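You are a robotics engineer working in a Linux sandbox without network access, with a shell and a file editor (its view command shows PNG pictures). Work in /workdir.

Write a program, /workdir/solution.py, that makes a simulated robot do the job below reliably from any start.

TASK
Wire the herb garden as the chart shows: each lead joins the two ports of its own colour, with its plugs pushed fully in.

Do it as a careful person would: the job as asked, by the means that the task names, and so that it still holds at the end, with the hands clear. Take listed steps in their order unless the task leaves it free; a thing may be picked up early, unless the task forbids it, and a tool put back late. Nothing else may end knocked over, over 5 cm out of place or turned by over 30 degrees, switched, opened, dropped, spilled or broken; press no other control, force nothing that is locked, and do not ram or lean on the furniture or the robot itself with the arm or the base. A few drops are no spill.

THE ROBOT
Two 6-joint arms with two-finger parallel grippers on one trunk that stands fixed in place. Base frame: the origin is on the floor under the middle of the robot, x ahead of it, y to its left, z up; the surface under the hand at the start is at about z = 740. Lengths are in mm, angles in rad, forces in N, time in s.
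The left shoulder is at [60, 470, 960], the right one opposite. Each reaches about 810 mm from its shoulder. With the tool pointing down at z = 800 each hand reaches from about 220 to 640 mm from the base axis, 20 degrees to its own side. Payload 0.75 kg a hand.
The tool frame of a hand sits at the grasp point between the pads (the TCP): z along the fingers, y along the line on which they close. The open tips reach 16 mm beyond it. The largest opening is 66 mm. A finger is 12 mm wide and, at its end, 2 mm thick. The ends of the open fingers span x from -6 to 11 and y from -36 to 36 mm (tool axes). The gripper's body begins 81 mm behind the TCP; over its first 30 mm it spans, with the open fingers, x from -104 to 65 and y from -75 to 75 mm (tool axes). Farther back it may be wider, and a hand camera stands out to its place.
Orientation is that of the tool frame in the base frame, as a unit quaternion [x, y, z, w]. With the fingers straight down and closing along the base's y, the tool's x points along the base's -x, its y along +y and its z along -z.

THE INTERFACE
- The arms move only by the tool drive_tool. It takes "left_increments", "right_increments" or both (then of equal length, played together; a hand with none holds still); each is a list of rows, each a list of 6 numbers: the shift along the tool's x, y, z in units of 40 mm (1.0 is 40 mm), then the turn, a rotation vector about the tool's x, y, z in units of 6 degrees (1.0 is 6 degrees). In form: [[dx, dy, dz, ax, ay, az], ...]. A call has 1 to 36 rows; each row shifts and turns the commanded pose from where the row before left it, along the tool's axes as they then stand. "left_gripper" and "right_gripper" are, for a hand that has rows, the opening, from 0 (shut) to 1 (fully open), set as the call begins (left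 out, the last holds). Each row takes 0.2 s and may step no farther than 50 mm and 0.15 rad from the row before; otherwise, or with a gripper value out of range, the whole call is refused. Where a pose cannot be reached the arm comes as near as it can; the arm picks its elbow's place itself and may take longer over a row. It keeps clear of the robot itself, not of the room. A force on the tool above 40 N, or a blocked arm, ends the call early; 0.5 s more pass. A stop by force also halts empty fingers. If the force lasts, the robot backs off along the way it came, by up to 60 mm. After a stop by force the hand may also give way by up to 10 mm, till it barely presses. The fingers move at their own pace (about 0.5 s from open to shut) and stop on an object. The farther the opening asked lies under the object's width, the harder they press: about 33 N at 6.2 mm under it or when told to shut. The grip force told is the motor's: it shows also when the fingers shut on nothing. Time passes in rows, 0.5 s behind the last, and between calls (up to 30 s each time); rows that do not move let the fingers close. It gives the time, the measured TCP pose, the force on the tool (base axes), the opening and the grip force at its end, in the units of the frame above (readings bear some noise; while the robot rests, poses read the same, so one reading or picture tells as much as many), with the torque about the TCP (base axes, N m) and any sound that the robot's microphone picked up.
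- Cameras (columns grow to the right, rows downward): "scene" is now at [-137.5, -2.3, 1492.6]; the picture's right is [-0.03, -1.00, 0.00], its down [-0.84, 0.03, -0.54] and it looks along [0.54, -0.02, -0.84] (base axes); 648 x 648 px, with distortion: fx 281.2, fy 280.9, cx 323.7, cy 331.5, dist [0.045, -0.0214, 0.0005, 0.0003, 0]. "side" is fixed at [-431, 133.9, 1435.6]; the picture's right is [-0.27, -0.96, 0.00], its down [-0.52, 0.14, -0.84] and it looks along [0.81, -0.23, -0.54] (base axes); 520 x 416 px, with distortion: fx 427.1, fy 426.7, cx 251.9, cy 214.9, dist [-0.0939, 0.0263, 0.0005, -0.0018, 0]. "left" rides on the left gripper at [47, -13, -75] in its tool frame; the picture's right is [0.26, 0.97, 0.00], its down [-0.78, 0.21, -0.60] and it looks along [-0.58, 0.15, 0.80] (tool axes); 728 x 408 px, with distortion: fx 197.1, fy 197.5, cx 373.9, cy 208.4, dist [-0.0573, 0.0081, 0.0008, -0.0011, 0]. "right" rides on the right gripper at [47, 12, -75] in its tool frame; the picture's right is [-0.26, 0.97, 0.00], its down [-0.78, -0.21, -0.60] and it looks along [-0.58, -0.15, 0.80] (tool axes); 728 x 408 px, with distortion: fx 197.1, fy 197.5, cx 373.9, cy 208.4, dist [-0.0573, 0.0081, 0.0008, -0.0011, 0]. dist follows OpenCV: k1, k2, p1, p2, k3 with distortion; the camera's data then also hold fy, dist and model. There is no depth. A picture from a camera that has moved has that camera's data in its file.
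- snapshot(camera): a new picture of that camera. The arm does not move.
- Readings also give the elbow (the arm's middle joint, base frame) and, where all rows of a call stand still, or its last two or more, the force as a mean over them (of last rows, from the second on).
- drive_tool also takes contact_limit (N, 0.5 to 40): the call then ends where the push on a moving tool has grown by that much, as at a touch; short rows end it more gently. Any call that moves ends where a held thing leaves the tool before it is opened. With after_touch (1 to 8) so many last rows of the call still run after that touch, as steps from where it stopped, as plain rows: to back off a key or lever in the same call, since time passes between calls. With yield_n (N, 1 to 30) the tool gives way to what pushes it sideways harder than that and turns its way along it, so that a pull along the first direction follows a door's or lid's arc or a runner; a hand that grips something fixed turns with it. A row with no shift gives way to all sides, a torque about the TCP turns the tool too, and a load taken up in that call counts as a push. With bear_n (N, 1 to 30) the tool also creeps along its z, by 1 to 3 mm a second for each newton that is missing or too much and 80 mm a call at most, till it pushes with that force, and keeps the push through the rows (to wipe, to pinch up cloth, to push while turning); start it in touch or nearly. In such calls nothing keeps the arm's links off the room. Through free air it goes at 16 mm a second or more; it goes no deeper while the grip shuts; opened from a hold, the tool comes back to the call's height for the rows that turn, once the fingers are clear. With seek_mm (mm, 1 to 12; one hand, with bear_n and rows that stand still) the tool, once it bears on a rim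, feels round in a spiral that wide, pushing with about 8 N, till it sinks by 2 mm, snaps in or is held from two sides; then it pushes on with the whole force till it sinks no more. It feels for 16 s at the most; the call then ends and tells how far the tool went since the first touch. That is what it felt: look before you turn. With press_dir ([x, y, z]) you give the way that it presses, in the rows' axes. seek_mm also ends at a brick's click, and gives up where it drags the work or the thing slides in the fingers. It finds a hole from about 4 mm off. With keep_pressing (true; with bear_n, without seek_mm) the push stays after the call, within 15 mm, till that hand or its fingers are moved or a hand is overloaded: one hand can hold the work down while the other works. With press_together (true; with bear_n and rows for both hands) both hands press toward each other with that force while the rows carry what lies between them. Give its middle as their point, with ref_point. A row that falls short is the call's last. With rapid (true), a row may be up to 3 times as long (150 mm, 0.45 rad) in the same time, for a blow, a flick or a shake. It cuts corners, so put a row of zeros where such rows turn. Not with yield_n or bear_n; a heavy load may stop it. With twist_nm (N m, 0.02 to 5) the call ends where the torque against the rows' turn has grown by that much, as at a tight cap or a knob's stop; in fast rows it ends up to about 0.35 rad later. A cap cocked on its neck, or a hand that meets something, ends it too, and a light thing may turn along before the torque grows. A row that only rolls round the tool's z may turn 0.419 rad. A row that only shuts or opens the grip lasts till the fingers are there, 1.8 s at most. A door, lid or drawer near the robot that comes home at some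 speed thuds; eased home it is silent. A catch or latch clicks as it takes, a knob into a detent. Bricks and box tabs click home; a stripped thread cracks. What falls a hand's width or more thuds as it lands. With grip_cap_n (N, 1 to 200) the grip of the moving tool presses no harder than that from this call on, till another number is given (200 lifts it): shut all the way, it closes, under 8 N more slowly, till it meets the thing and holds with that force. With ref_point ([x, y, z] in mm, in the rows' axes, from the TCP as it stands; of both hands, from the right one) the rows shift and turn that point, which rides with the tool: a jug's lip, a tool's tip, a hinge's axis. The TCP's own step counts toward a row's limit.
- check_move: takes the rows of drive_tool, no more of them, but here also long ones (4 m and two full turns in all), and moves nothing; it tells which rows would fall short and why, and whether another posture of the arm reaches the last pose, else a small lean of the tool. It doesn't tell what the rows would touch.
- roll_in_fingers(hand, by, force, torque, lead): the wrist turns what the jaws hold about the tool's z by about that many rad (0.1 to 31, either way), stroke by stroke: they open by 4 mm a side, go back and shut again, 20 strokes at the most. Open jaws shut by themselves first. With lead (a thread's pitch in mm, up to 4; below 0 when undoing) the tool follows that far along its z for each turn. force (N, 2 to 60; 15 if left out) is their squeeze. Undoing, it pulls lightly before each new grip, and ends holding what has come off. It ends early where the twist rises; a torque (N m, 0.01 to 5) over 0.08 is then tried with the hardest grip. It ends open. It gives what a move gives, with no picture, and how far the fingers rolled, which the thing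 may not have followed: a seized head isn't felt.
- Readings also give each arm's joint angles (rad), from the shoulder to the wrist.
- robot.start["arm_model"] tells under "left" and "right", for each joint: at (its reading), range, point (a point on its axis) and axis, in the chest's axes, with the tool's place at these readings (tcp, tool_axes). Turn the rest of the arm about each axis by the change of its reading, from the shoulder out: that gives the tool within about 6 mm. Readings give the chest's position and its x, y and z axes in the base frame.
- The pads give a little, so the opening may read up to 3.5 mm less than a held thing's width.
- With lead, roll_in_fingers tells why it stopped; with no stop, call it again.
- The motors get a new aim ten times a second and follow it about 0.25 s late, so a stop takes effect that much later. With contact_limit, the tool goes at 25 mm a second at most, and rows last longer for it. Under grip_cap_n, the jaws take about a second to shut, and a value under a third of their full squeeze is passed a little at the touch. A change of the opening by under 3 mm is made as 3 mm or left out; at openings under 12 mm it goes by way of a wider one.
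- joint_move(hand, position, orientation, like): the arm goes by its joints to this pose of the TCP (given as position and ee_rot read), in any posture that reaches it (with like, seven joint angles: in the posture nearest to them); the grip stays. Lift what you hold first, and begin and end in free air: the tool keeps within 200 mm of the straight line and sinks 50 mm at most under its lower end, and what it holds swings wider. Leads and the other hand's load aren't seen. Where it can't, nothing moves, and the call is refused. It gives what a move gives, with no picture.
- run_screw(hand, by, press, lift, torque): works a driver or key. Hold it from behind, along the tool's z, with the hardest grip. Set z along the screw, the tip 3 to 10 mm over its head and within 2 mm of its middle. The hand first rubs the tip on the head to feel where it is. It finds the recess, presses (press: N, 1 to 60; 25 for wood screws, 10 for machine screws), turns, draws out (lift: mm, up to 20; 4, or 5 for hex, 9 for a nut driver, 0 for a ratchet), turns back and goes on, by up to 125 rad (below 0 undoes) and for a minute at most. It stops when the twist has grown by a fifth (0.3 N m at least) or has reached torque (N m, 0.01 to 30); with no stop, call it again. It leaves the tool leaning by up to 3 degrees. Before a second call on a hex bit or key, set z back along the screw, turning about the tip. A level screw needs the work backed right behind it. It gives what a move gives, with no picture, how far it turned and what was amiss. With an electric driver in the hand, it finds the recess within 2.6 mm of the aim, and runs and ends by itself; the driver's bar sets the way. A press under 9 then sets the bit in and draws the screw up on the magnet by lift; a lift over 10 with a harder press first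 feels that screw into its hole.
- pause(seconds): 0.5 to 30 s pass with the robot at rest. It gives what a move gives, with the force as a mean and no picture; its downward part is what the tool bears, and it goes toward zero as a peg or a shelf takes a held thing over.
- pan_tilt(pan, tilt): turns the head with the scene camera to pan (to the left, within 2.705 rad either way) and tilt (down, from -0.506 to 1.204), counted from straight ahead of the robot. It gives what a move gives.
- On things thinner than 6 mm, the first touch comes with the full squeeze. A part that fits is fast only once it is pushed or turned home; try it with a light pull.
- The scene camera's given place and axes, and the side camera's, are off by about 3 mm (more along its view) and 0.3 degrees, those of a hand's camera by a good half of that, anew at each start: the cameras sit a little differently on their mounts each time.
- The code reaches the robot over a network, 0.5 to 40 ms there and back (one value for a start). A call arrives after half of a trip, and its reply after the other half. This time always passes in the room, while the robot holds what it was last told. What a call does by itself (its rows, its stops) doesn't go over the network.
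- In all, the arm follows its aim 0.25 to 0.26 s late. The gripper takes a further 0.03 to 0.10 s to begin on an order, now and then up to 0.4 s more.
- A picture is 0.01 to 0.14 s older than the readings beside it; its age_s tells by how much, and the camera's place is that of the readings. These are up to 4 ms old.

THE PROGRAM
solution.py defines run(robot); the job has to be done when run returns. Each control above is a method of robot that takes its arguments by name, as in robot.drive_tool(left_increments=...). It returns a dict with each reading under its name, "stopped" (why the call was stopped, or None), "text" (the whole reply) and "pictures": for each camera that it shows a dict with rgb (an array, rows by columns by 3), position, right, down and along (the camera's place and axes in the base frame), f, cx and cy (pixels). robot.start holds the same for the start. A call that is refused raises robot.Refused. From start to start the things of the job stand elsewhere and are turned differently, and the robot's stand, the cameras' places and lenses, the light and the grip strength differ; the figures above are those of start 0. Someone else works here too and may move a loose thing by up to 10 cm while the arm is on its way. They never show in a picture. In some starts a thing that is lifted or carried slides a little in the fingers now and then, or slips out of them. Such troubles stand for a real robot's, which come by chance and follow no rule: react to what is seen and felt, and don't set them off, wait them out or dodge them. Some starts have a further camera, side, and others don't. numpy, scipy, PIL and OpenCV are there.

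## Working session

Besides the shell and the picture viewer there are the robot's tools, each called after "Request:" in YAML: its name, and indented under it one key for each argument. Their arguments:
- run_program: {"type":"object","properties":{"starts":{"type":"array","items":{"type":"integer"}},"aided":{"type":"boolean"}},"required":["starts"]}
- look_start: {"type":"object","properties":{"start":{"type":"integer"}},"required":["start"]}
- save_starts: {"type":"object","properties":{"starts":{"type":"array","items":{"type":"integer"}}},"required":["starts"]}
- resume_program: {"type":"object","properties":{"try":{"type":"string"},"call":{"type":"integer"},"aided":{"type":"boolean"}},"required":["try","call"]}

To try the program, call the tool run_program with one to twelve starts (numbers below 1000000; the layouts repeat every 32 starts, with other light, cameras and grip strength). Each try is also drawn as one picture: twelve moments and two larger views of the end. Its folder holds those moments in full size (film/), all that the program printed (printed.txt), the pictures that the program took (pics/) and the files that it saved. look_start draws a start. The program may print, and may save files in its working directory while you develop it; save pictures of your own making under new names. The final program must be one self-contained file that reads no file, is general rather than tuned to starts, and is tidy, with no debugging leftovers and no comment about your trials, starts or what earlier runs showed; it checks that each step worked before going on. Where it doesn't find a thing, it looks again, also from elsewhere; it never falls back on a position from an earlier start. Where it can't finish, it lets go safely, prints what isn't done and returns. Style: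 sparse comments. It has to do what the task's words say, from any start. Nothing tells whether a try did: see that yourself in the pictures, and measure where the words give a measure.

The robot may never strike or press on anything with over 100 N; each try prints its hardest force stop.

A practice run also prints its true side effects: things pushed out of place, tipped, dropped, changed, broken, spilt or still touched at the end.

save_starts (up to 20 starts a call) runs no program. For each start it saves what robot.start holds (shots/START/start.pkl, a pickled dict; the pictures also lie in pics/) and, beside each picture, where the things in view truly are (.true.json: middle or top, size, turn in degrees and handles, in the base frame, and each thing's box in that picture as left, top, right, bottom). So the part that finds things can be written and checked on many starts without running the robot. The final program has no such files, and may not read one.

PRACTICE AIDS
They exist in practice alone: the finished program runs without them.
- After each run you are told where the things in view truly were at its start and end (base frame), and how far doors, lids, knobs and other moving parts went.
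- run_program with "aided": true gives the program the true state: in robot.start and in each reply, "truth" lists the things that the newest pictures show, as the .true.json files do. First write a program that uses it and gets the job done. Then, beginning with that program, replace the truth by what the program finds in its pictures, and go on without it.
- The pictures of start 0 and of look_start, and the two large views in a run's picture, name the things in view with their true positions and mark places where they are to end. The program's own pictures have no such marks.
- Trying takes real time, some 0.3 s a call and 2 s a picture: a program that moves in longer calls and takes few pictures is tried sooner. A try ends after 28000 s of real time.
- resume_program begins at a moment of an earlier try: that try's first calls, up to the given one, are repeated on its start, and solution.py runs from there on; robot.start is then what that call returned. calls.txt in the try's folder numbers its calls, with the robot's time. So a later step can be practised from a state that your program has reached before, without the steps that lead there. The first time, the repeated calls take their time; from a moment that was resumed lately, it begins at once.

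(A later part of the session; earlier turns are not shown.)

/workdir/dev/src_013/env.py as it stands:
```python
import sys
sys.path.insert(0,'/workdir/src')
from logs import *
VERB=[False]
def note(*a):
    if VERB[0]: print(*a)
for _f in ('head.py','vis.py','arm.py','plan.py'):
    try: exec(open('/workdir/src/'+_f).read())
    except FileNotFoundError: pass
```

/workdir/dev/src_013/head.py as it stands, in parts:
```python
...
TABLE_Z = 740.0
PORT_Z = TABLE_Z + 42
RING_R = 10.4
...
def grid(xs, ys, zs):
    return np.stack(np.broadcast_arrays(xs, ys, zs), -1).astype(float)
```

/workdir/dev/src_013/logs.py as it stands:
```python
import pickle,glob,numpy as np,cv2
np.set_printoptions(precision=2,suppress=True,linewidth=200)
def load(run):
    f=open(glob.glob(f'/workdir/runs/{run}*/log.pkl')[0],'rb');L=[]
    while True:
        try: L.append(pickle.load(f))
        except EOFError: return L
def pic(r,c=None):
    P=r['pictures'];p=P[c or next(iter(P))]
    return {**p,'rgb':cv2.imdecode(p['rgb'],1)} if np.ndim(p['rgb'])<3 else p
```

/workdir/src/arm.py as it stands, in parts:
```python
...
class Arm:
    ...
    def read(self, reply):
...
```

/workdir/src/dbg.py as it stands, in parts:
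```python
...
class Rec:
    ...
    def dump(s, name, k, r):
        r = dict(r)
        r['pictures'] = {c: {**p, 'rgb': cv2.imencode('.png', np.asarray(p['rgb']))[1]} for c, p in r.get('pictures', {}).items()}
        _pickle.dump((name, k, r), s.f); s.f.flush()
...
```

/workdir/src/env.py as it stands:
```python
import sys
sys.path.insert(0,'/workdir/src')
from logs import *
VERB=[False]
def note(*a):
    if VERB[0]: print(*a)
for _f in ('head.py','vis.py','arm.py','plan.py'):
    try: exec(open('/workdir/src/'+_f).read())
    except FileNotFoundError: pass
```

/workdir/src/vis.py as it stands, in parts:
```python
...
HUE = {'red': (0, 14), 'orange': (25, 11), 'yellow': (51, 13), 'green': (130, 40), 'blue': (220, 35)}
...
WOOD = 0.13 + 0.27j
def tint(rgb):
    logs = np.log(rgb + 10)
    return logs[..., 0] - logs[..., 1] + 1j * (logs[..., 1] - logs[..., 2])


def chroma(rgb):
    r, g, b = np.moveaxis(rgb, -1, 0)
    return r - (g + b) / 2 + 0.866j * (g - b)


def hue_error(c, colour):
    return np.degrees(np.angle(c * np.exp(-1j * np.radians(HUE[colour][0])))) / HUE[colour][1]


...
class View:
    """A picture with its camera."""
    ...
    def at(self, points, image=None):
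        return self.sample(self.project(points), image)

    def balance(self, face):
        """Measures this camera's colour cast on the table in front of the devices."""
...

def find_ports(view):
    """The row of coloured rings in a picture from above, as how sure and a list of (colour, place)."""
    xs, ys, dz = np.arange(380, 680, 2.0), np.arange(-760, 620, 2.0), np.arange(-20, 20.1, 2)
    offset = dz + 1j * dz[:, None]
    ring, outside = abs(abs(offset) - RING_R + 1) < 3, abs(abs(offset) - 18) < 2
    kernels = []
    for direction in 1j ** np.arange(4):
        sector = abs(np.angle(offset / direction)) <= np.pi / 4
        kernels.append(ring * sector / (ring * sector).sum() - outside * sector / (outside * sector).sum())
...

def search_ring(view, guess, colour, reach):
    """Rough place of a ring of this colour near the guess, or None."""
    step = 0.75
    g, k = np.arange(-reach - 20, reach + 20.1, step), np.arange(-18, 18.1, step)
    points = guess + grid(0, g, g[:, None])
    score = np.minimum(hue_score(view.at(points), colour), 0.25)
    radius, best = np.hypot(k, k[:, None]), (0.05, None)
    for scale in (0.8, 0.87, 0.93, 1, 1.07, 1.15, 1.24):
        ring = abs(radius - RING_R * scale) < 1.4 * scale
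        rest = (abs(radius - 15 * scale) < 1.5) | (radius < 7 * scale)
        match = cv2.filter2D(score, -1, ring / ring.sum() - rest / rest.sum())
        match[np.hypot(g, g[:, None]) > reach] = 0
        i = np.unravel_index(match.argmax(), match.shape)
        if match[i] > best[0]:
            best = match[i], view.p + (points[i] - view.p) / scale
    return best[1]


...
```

```bash
cd /workdir/src; python3 - <<'E'
s=open('vis.py').read()
a=s.index('def find_ports');b=s.index('def search_ring')
s=s[:a]+'''def find_ports(view, names, xs, not_at=()):
    """A row of rings of these colours in a picture from above, as how sure and a list of (colour, place)."""
    ys, dz = np.arange(-760, 620, 2.0), np.arange(-20, 20.1, 2)
    offset = dz + 1j * dz[:, None]
    ring, outside = abs(abs(offset) - RING_R + 1) < 3, abs(abs(offset) - 18) < 2
    kernels = []
    for direction in 1j ** np.arange(4):
        sector = abs(np.angle(offset / direction)) <= np.pi / 4
        kernels.append(ring * sector / (ring * sector).sum() - outside * sector / (outside * sector).sum())
    table = np.median(view.at(grid(xs[:, None] - 100, ys[100:-100], TABLE_Z)))
    colours, strength = [], []
    for x in xs:
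        strip = view.at(grid(x, ys, PORT_Z + dz[:, None]))
        sides = np.array([chroma(cv2.filter2D(strip, -1, k)[len(dz) // 2]) for k in kernels])
        mean = sides.mean(0)
        ground = cv2.filter2D(strip, -1, outside / outside.sum())[len(dz) // 2]
        white = np.exp(-(abs(tint(ground) - view.wood + WOOD) / 0.24) ** 4)
        black = np.exp(-(ground.mean(-1) / table / 0.6) ** 8)
        colours.append(mean)
        strength.append(np.maximum(white, black) * np.maximum((sides * np.exp(-1j * np.angle(mean))).real.min(0), 0))
    colours, strength, best = np.array(colours), np.array(strength), (0, 0, [])
    for y in not_at:
        strength[:, abs(ys - y) < 32] = 0
    for i in range(2, len(xs) - 2):
        band = strength[i - 2:i + 3] * np.array([0.9, 0.97, 1, 0.97, 0.9])[:, None]
        row, peaks = band.max(0), []
        for _ in range(len(names) + 3):
            j = row.argmax()
            peaks.append((i - 2 + band[:, j].argmax(), j))
            row[abs(ys - ys[j]) < 32] = 0
        I, J = np.array(peaks).T
        fits = np.array([np.sqrt(strength[I, J]) * np.exp(-hue_error(colours[I, J], n) ** 2 / 8) for n in names])
        chosen = linear_sum_assignment(-fits)
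        if fits[chosen].sum() > best[0]:
            face = np.median(xs[I[chosen[1]]])
            best = (fits[chosen].sum(), fits[chosen].min(),
                    [(n, np.array([face, y, PORT_Z])) for n, y in zip(names, ys[J[chosen[1]]])])
    note('ports', best[0], best[1])  #D
    return best[1:]


'''+s[b:]
open('vis.py','w').write(s)
E
cat > t1.py <<'E'
from env import *
import json,time,env
REL=dict(orange=(0,342),blue=(101,384),green=(192,300),red=(426,738),yellow=(468,601))
def pics():
    for f in sorted(glob.glob('../runs/017*')):
        L=load(f[8:])
        for n in range(12):
            if L[n][0]=='snapshot' and L[n-1][0]=='pan_tilt': yield f[8:],pic(L[n][2])
    for s in list(range(32))+list(range(100,120)): yield s,pickle.load(open(f'../shots/{s}/start.pkl','rb'))['pictures']['scene']
t=time.time()
for s,p in pics():
    v=View(p);v.balance(500)
    q,P=find_ports(v,list(HUE)*2,np.arange(380,680,2.))
    d=np.array([sorted(p[1] for n,p in P if n==c) for c in REL])-np.array(list(REL.values()));m=np.median(d)
    bad=abs(d-m).max()>12
    if not bad: pickle.dump(P,open(f'/tmp/ports{s}.pkl','wb'))
    print(s,'%.1f'%q,'BAD %s %s'%(P[0][1][0],(d-m).ravel().round()) if bad else '',end=' | ')
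print(time.time()-t)
E
python3 t1.py
```

```text
017_start0 2.5  | 017_start1 2.4  | 017_start2 2.8  | 017_start3 2.4  | 017_start3 2.2  | 017_start4 2.6  | 017_start5 2.7  | 017_start6 2.6  | 017_start6 2.5  | 017_start6 2.8  | 017_start7 2.9  | 0 2.8  | 1 2.1  | 2 3.0  | 3 2.7  | 4 2.3  | 5 2.6  | 6 2.5  | 7 2.8  | 8 2.5  | 9 2.8  | 10 2.4  | 11 3.2  | 12 3.1  | 13 3.1  | 14 3.0  | 15 3.3  | 16 2.8  | 17 3.1  | 18 2.6  | 19 2.2  | 20 2.1  | 21 2.9  | 22 2.3  | 23 3.2  | 24 2.5  | 25 2.2  | 26 2.8  | 27 1.8  | 28 2.8  | 29 2.9  | 30 2.8  | 31 2.8  | 100 2.4  | 101 3.1  | 102 2.9  | 103 2.7  | 104 2.9  | 105 2.8  | 106 3.0  | 107 2.5  | 108 1.1 BAD 562.0 [   4.    0.    4.    0. -456. -106.    0.   -4.   -2.   -0.] | 109 3.3  | 110 2.7  | 111 1.8  | 112 2.2  | 113 2.8  | 114 2.4  | 115 2.7  | 116 2.4  | 117 2.5  | 118 2.0 BAD 550.0 [  7.   1. 166.  -1.   9.   1.  -1.  -5.  -1.  -2.] | 119 1.9  | 240.18086099624634
```

```bash
cd /workdir; wc -l src/*.py; cat src/mk; cat src/head.py src/vis.py
```

```text
    22 src/a1.py
     8 src/a10.py
    27 src/a11.py
     9 src/a12.py
     8 src/a13.py
    16 src/a14.py
    16 src/a15.py
     8 src/a2.py
    16 src/a3.py
    13 src/a4.py
    36 src/a5.py
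    13 src/a6.py
    20 src/a7.py
    23 src/a8.py
    35 src/a9.py
   197 src/arm.py
     7 src/build.py
    26 src/d1.py
     8 src/d2.py
    11 src/d3.py
    32 src/d4.py
    16 src/d5.py
    39 src/d6.py
    36 src/d7.py
    32 src/d8.py
    21 src/d9.py
    25 src/dbg.py
     9 src/env.py
    48 src/head.py
   424 src/job.py
   424 src/job_017.py
    10 src/logs.py
    16 src/p1.py
     6 src/p2.py
     7 src/p3.py
    21 src/p4.py
    21 src/p5.py
    17 src/p6.py
   209 src/plan.py
   209 src/plan_017.py
    18 src/t1.py
     7 src/t2.py
    17 src/t3.py
    21 src/t4.py
    22 src/t5.py
     8 src/t6.py
    16 src/t7.py
    36 src/t8.py
    14 src/v.py
   379 src/vis.py
   375 src/vis_017.py
    28 src/x1.py
    21 src/x2.py
  3103 total
cd /workdir/src; python3 build.py head.py vis.py arm.py plan.py job.py "$@"; python3 -m py_compile ../solution.py
"""Wires the herb garden: each lead goes between the two ports of its own colour.

Lengths are in mm. The devices stand in a row along y with their ports facing the robot.
"""
import copy
import itertools
from dataclasses import dataclass

import cv2
import numpy as np
from scipy import ndimage
from scipy.optimize import least_squares, linear_sum_assignment
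from scipy.spatial.transform import Rotation

TABLE_Z = 740.0
PORT_Z = TABLE_Z + 42
RING_R = 10.4
BODY_R, BODY_HALF, PIN_LENGTH = 7.0, 14.0, 30.0
TIP = BODY_HALF + PIN_LENGTH
X, Y, Z = np.eye(3)
norm = np.linalg.norm


def unit(v):
    return v / norm(v, axis=-1, keepdims=True)


def turn(vector):
    return cv2.Rodrigues(np.asarray(vector, float))[0]


def turn_vector(R):
    return Rotation.from_matrix(R).as_rotvec()


def heading(yaw):
    return np.stack([np.cos(yaw), np.sin(yaw), 0 * yaw], -1)


def orient(yaw, tilt, roll=0.0):
    """Tool axes for a level plug pointing along yaw: the fingers lean by tilt toward
    its pin and are rolled round it."""
    return turn(Z * yaw) @ turn(X * roll) @ turn(Y * (np.pi - tilt))


def grid(xs, ys, zs):
    return np.stack(np.broadcast_arrays(xs, ys, zs), -1).astype(float)


# ---------------------------------------------------------------- pictures

# Hue and its spread in degrees, for the rings round the ports.
HUE = {'red': (0, 14), 'orange': (25, 11), 'yellow': (51, 13), 'green': (130, 40), 'blue': (220, 35)}
# Log colour ratios (red/green + i green/blue) of the leads, relative to the wooden top.
TINT = {'red': 0.85 - 0.16j, 'orange': 0.40 + 0.44j, 'yellow': 0.02 + 0.72j,
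        'green': -0.66 + 0.25j, 'blue': -0.48 - 0.82j}
WOOD = 0.13 + 0.27j


def tint(rgb):
    logs = np.log(rgb + 10)
    return logs[..., 0] - logs[..., 1] + 1j * (logs[..., 1] - logs[..., 2])


def chroma(rgb):
    r, g, b = np.moveaxis(rgb, -1, 0)
    return r - (g + b) / 2 + 0.866j * (g - b)


def hue_error(c, colour):
    return np.degrees(np.angle(c * np.exp(-1j * np.radians(HUE[colour][0])))) / HUE[colour][1]


def hue_score(rgb, colour):
    c = chroma(rgb) / (rgb.mean(-1) + 40)
    return (abs(c) * np.exp(-0.5 * hue_error(c, colour) ** 2)).astype(np.float32)


class View:
    """A picture with its camera."""

    def __init__(self, picture, wood=WOOD):
        self.rgb = np.asarray(picture['rgb'], np.float32)
        self.f = np.array([picture['f'], picture.get('fy', picture['f'])], float)
        self.centre = np.array([picture['cx'], picture['cy']], float)
        self.dist = np.array(picture.get('dist', np.zeros(5)), float)
        self.p = np.array(picture['position'], float)
        axes = np.array([picture[k] for k in ('right', 'down', 'along')], float)
        self.R = Rotation.from_matrix(axes.T).as_matrix()
        self.wood, self.masks = wood, {}

    def in_frame(self, p, R):
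        other = copy.copy(self)
        other.p, other.R = R.T @ (self.p - p), R.T @ self.R
        return other

    def turned(self, rotation, about):
        other = copy.copy(self)
        other.p, other.R = about + rotation @ (self.p - about), rotation @ self.R
        return other

    def project(self, points):
        P = (points - self.p) @ self.R
        depth = np.maximum(P[..., 2], 1e-3)
        x, y = P[..., 0] / depth, P[..., 1] / depth
        k1, k2, p1, p2, k3 = self.dist
        r2 = x * x + y * y
        gain = 1 + r2 * (k1 + r2 * (k2 + r2 * k3))
        uv = np.stack([x * gain + 2 * p1 * x * y + p2 * (r2 + 2 * x * x),
                       y * gain + p1 * (r2 + 2 * y * y) + 2 * p2 * x * y], -1) * self.f + self.centre
        uv[r2 > 7] = -1e4
        return uv

    def rays(self, uv):
        K = np.array([[self.f[0], 0, self.centre[0]], [0, self.f[1], self.centre[1]], [0, 0, 1]])
        flat = cv2.undistortPointsIter(uv.reshape(-1, 1, 2), K, self.dist, None, None, (3, 40, 1e-7))
        return np.c_[flat.reshape(-1, 2), np.ones(len(uv))] @ self.R.T

    def sample(self, uv, image=None):
        image = self.rgb if image is None else image
        flat = uv.reshape(-1, 2).astype(np.float32)
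        sheet = np.resize(flat, (len(flat) // 1024 + 1, 1024, 2))
        out = cv2.remap(image, sheet, None, cv2.INTER_LINEAR).reshape((-1,) + image.shape[2:])
        return out[:len(flat)].reshape(uv.shape[:-1] + image.shape[2:])

    def at(self, points, image=None):
        return self.sample(self.project(points), image)

    def balance(self, face):
        """Measures this camera's colour cast on the table in front of the devices."""
        rgb = self.at(grid(np.linspace(face - 230, face - 20, 40)[:, None],
                           np.linspace(-600, 500, 220), TABLE_Z))
        z = tint(rgb)
        z = z[(rgb.mean(-1) > 70) & (abs(z - WOOD) < 0.25)]
        if len(z) > 100:
            self.wood, self.masks = np.median(z.real) + 1j * np.median(z.imag), {}
        return self.wood

    def mask(self, colour, strict=True):
        """How much each pixel looks like the lead of this colour, from 0 to 1."""
        low = 0.3 if colour != 'blue' else 0.5 if strict else 0.35
        if (colour, low) not in self.masks:
            u = (tint(self.rgb) - self.wood) / TINT[colour]
            spread = 0.33 if colour in ('orange', 'yellow') else 0.5
            self.masks[colour, low] = np.float32(np.clip((u.real - low) / (0.8 - low), 0, 1)
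                                                 * np.clip(1.8 - 1.3 * abs(np.angle(u)) / spread, 0, 1))
        return self.masks[colour, low]

    def foreign(self, colour):
        """Where leads of other colours are, without the thin fringes that colours have at their edges."""
        others = np.max([self.mask(c) for c in TINT if c != colour], 0)
        return cv2.morphologyEx(np.maximum(others - self.mask(colour), 0), cv2.MORPH_OPEN, np.ones((3, 3)))


def find_skew(view):
    """The small turn of the camera that lines up the straight edges in its picture with the base's axes."""
    found = cv2.createLineSegmentDetector().detect(np.uint8(255 * (view.rgb.mean(-1) / 255) ** 0.7))[0]
    ends = np.reshape([] if found is None else found, (-1, 2, 2)).astype(float)
    leads = cv2.dilate(np.max([view.mask(c) for c in TINT], 0), np.ones((9, 9)))
    ends = ends[(norm(ends[:, 0] - ends[:, 1], axis=1) > 14) & (view.sample(ends.mean(1), leads) < 0.4)]
    if len(ends) < 20:
        return np.eye(3)
    length = norm(ends[:, 0] - ends[:, 1], axis=1)
    normals, best = unit(np.cross(view.rays(ends[:, 0]), view.rays(ends[:, 1]))), np.zeros(3)
    for span in (0.14, 0.02):
        g = np.linspace(-span, span, 21)
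        turns = best + grid(g[:, None, None], g[:, None], g).reshape(-1, 3)
        misfit = abs(normals + np.cross(turns[:, None], normals)).min(-1) / np.maximum(0.004 + 0.25 / length, span / 15)
        best = turns[(np.exp(-misfit ** 2 / 2) @ np.sqrt(length) - turns ** 2 @ [800, 3000, 800]).argmax()]
    note('      skew', np.degrees(best))  #D
    return turn(best)


def find_ports(view, names, xs, not_at=()):
    """A row of rings of these colours in a picture from above, as how sure and a list of (colour, place)."""
    ys, dz = np.arange(-760, 620, 2.0), np.arange(-20, 20.1, 2)
    offset = dz + 1j * dz[:, None]
    ring, outside = abs(abs(offset) - RING_R + 1) < 3, abs(abs(offset) - 18) < 2
    kernels = []
    for direction in 1j ** np.arange(4):
        sector = abs(np.angle(offset / direction)) <= np.pi / 4
        kernels.append(ring * sector / (ring * sector).sum() - outside * sector / (outside * sector).sum())
    table = np.median(view.at(grid(xs[:, None] - 100, ys[100:-100], TABLE_Z)))
    colours, strength = [], []
    for x in xs:
        strip = view.at(grid(x, ys, PORT_Z + dz[:, None]))
        sides = np.array([chroma(cv2.filter2D(strip, -1, k)[len(dz) // 2]) for k in kernels])
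        mean = sides.mean(0)
        ground = cv2.filter2D(strip, -1, outside / outside.sum())[len(dz) // 2]
        white = np.exp(-(abs(tint(ground) - view.wood + WOOD) / 0.24) ** 4)
        black = np.exp(-(ground.mean(-1) / table / 0.6) ** 8)
        colours.append(mean)
        strength.append(np.maximum(white, black) * np.maximum((sides * np.exp(-1j * np.angle(mean))).real.min(0), 0))
    colours, strength, best = np.array(colours), np.array(strength), (0, 0, [])
    for y in not_at:
        strength[:, abs(ys - y) < 32] = 0
    for i in range(2, len(xs) - 2):
        band = strength[i - 2:i + 3] * np.array([0.9, 0.97, 1, 0.97, 0.9])[:, None]
        row, peaks = band.max(0), []
        for _ in range(len(names) + 3):
            j = row.argmax()
            peaks.append((i - 2 + band[:, j].argmax(), j))
            row[abs(ys - ys[j]) < 32] = 0
        I, J = np.array(peaks).T
        fits = np.array([np.sqrt(strength[I, J]) * np.exp(-hue_error(colours[I, J], n) ** 2 / 8) for n in names])
        chosen = linear_sum_assignment(-fits)
        if fits[chosen].sum() > best[0]:
            face = np.median(xs[I[chosen[1]]])
            best = (fits[chosen].sum(), fits[chosen].min(),
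                    [(n, np.array([face, y, PORT_Z])) for n, y in zip(names, ys[J[chosen[1]]])])
    note('ports', best[0], best[1])  #D
    return best[1:]


def search_ring(view, guess, colour, reach):
    """Rough place of a ring of this colour near the guess, or None."""
    step = 0.75
    g, k = np.arange(-reach - 20, reach + 20.1, step), np.arange(-18, 18.1, step)
    points = guess + grid(0, g, g[:, None])
    score = np.minimum(hue_score(view.at(points), colour), 0.25)
    radius, best = np.hypot(k, k[:, None]), (0.05, None)
    for scale in (0.8, 0.87, 0.93, 1, 1.07, 1.15, 1.24):
        ring = abs(radius - RING_R * scale) < 1.4 * scale
        rest = (abs(radius - 15 * scale) < 1.5) | (radius < 7 * scale)
        match = cv2.filter2D(score, -1, ring / ring.sum() - rest / rest.sum())
        match[np.hypot(g, g[:, None]) > reach] = 0
        i = np.unravel_index(match.argmax(), match.shape)
        if match[i] > best[0]:
            best = match[i], view.p + (points[i] - view.p) / scale
    return best[1]


def fit_ring(view, centre, colour, depth=None):
    """Exact middle of a ring that may be partly hidden, or None."""
    angle = np.linspace(0, 2 * np.pi, 72, endpoint=False)
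    spokes, r = grid(0, np.cos(angle), np.sin(angle)), np.arange(5.6, 15.3, 0.2)
    for _ in range(3):
        rgb = view.at(centre + spokes[:, None] * r[:, None])
        ground = (rgb[:, :4].mean(1) + rgb[:, -4:].mean(1)) / 2
        paint = rgb[:, abs(r - RING_R) < 0.9].mean(1)
        u = (paint - ground)[:, None]
        share = ((rgb - ground[:, None]) * u).sum(-1) / ((u * u).sum(-1) + 1e-6)
        good = (hue_score(paint, colour) > 0.08) & (abs(np.c_[share[:, :4], share[:, -4:]]).max(1) < 0.3)
        share = np.clip(share - 0.25, 0, 0.5)
        width = share.sum(1) * 0.4
        good &= (width > 2.2) & (width < 5)
        if good.sum() < (36 if depth is None else 20):
            return None
        middle = (share * r).sum(1)[good] / share.sum(1)[good]
        rays = view.rays(view.project(centre + spokes[good] * middle[:, None]))

        def misfit(c):
            on_face = view.p + rays * (c[0] - view.p[0]) / rays[:, :1]
            return np.r_[norm(on_face - c, axis=1) - RING_R, 0 if depth is None else (c[0] - depth) / 8]

        centre = least_squares(misfit, centre, loss='soft_l1', f_scale=0.15).x
    note('      ring', centre, good.sum())  #D
    return centre


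def plug_score(view, mask, centres, axes):
    """How well plugs with these body centres and pin directions explain the mask."""
    c, a = centres[..., None, None, :], axes[..., None, None, :]
    across = unit(np.cross(a, view.p - c))

    def seen(along, side):
        return view.at(c + a * np.reshape(along, (-1, 1, 1)) + across * np.reshape(side, (-1, 1)), mask)

    body, both = [-11, -4, 4, 11], (-1, -2)
    return (seen(body, [-4.5, 0, 4.5]).mean(both) - 0.7 * seen(body, [-10.5, 10.5]).mean(both)
            + 0.3 * seen([-20, -26, -34], [0]).mean(both) - 0.4 * seen([-28, -36], [-7, 7]).mean(both)
            - 0.5 * seen([21, 27, 34], [-8, -4, 0, 4, 8]).max(-1).mean(-1))


def find_lying(view, mask, xs, ys, z, expected=0.0, trust=0.0):
    """Plugs that lie in this area, as (score, body centre, yaw), best first."""
    def best(c, span, yaws):
        g = np.linspace(-span, span, 7)
        centres = c + grid(g[:, None], g, 0).reshape(-1, 1, 3)
        score = plug_score(view, mask, centres, heading(yaws)) + trust * (np.cos(yaws - expected) - 1)
        i, j = np.unravel_index(score.argmax(), score.shape)
        return score[i, j], centres[i, 0], yaws[j]

    places = grid(xs[:, None], ys, z)
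    blobs = ndimage.gaussian_filter(view.at(places, mask), 5 / (xs[1] - xs[0]))
    found, kept = [], []
    while len(found) < 14 and blobs.max() > 0.15:
        c = places[np.unravel_index(blobs.argmax(), blobs.shape)]
        blobs[norm(places - c, axis=-1) < 18] = 0
        _, c, yaw = best(c, 9, np.arange(24) * np.pi / 12)
        found += [best(c, 4.5, yaw + flip + np.linspace(-0.24, 0.24, 7)) for flip in (0, np.pi)]
    for plug in sorted(found, key=lambda f: -f[0]):
        if all(norm(plug[1] - other[1]) > 25 for other in kept):
            kept.append(plug)
    return kept


def outline(eye, c, a, n=16):
    """The silhouette of a plug's body seen from eye, as four runs of points."""
    t = (eye - c) @ a
    out = eye - c - t * a
    e = unit(out)
    f = np.cross(a, e)
    graze = np.arccos(min(BODY_R / norm(out), 0.999))
    u = (np.arange(n) + 0.5) / n
    near, far = graze * (2 * u - 1), -graze - u * (2 * np.pi - 2 * graze)
    runs = [(-graze + 0 * u, 2 * u - 1), (far if t > BODY_HALF else near, 1 + 0 * u),
            (graze + 0 * u, 1 - 2 * u), ((far if t < -BODY_HALF else near)[::-1], -1 + 0 * u)]
    return np.array([c + np.outer(along, a) * BODY_HALF
                     + BODY_R * (np.outer(np.cos(angle), e) + np.outer(np.sin(angle), f))
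                     for angle, along in runs])


def contour(view, c, a):
    """The silhouette's points, their pixels and the outward normals there."""
    points = outline(view.p, c, a)
    uv = view.project(points)
    normals = unit(np.gradient(uv, axis=1)[..., ::-1] * [1, -1]).reshape(-1, 2)
    uv = uv.reshape(-1, 2)
    return points.reshape(-1, 3), uv, normals * np.sign(((uv - uv.mean(0)) * normals).sum(1))[:, None]


def find_edges(view, mask, uv, normals, reach):
    """Where the mask ends along each normal, and how sharply."""
    t = np.arange(-reach - 3, reach + 3.01, 0.25)
    lines = uv[:, None] + normals[:, None] * t[:, None]
    total = np.cumsum(view.sample(lines, mask), 1)
    drop = (2 * total[:, 12:-12] - total[:, :-24] - total[:, 24:]) / 12
    rows, j = np.arange(len(uv)), (drop - 0.02 * abs(t[12:-12])).argmax(1)
    rgb = view.sample(lines)[rows[:, None], j[:, None] + 12 + np.arange(-10, 11)]
    rgb = rgb - rgb[:, -1:]
    share = np.clip((rgb * rgb[:, :1]).sum(-1) / ((rgb[:, :1] ** 2).sum(-1) + 1e-6), 0, 1)
    return uv + normals * (t[j + 12] + (share.sum(1) - 10.5) * 0.25)[:, None], drop[rows, j]


def fit_body(view, colour, shape, spread, visible=None, reaches=(6, 4, 2, 2)):
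    """Fits shape(x) -> (centre, axis) to the body's edges; gives these and the share that fits."""
    x, mask = np.zeros(len(spread)), view.mask(colour)
    hidden = cv2.dilate(view.foreign(colour), np.ones((5, 5)))
    for reach in reaches:
        c, a = shape(x)
        points, uv, normals = contour(view, c, a)
        edges, sharp = find_edges(view, mask, uv, normals, reach)
        good = (sharp > 0.4) & (view.sample(edges, hidden) < 0.6)
        if visible:
            good &= visible(points - c, a)
        if good.sum() < 14:
            return None

        def misfit(v):
            model = view.project(outline(view.p, *shape(v))).reshape(-1, 2)
            off = ((model - edges) * normals).sum(1)[good]
            return np.r_[off / (1 + (off / 0.6) ** 2) ** 0.25, v / spread]

        fit = least_squares(misfit, x)
        x = fit.x
    return *shape(x), (abs(fit.fun[:good.sum()]) < 0.57).sum() / len(good)


def fit_lying(view, colour, centre, yaw):
    def shape(x):
        return centre + x[:3], unit(heading(yaw + x[3] / 30) + Z * x[4] / 30)

    return fit_body(view, colour, shape, np.array([99, 99, 10, 99, 6]))


def held_axis(pitch):
    return np.stack([-np.cos(pitch), 0 * pitch, np.sin(pitch)], -1)


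def fit_held(view, colour, centre, pitch):
    """The plug between the fingers, in tool axes: body centre and pitch; or None."""
    g = np.arange(-12, 12.1, 1.5)
    centres = centre + grid(g[:, None, None], np.arange(-2, 2.1, 1)[:, None], g).reshape(-1, 1, 3)
    pitches = pitch + np.radians(np.arange(-24, 25, 6))
    score = plug_score(view, view.mask(colour) + view.foreign(colour) / 2, centres, held_axis(pitches))
    score -= 0.012 * norm(centres - centre, axis=-1) + 0.3 * abs(pitches - pitch)
    i, j = np.unravel_index(score.argmax(), score.shape)

    def shape(x):
        return centres[i, 0] + x[:3], held_axis(pitches[j] + x[3] / 30)

    def visible(points, a):
        along, side = points @ a, points[:, 1] * np.sign(view.p[1])
        return ~((side > 2) & (along > -8)) & ~((along < -13) & (abs(side) < 4.5))

    fit = fit_body(view, colour, shape, np.array([8, 2, 6, 10]), visible)
    note('      held fit', score.max(), fit)  #D
    if fit is None or fit[2] < 0.22 or (abs(fit[0] - [5, 0, 12]) > [17, 6, 13]).any():
        return None
    return fit[0], np.arctan2(fit[1][2], -fit[1][0])


def find_arch(view, colour, mouth):
    """The middle of a ring of which only the upper half shows, or None."""
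    angle, score = np.linspace(-0.2, np.pi + 0.2, 30), hue_score(view.rgb, colour)
    arch, upward = grid(0, np.cos(angle), np.sin(angle)), unit(np.cross(mouth - view.p, Y))
    for span in (12, 1.2):
        g = np.linspace(-span, span, 25)[:, None]
        mouths = (mouth + g * Y + g[:, None] * upward).reshape(-1, 1, 3)
        match = sum(weight * view.at(mouths + arch * (RING_R + r), score).mean(1)
                    for r, weight in ((-2.5, -0.5), (-0.9, 0.5), (0.9, 0.5), (2.5, -0.5)))
        mouth = mouths[match.argmax(), 0]
    note('      arch', match.max(), mouth)  #D
    return mouth if match.max() > 0.06 else None


def fit_seated(view, colour, mouth):
    """The gap between the face and the body of a plug in this port, or None if there is none."""
    mask, ray = view.mask(colour) + view.foreign(colour) / 2, unit(mouth - view.p)

    def placed(gap, yaw, pitch, farther=0.0, y=0.0):
        a = unit(np.array([1, yaw / 30, pitch / 30]))
        return mouth + farther * ray + y * Y - (BODY_HALF + gap) * a, a

    def contrast(guess):
        _, uv, normals = contour(view, *placed(*guess))
        return (view.sample(uv - 1.5 * normals, mask) - view.sample(uv + 1.5 * normals, mask)).mean()

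    guess = max(itertools.product(np.arange(0, 27, 1.5), (0, -2, 2, -4, 4), (0, -2, 2)), key=contrast)
    fit = fit_body(view, colour, lambda x: placed(*(np.r_[guess, 0, 0] + x)), np.array([10, 5, 1.5, 3, 0.7]),
                   reaches=(2, 1.5, 1.5))
    note('      seated', guess, contrast(guess), fit)  #D
    if contrast(guess) < 0.3 or fit is None or fit[2] < 0.3:
        return None
    across = np.cross(ray, Y)
    return (mouth - fit[0]) @ across / (fit[1] @ across) - BODY_HALF
```

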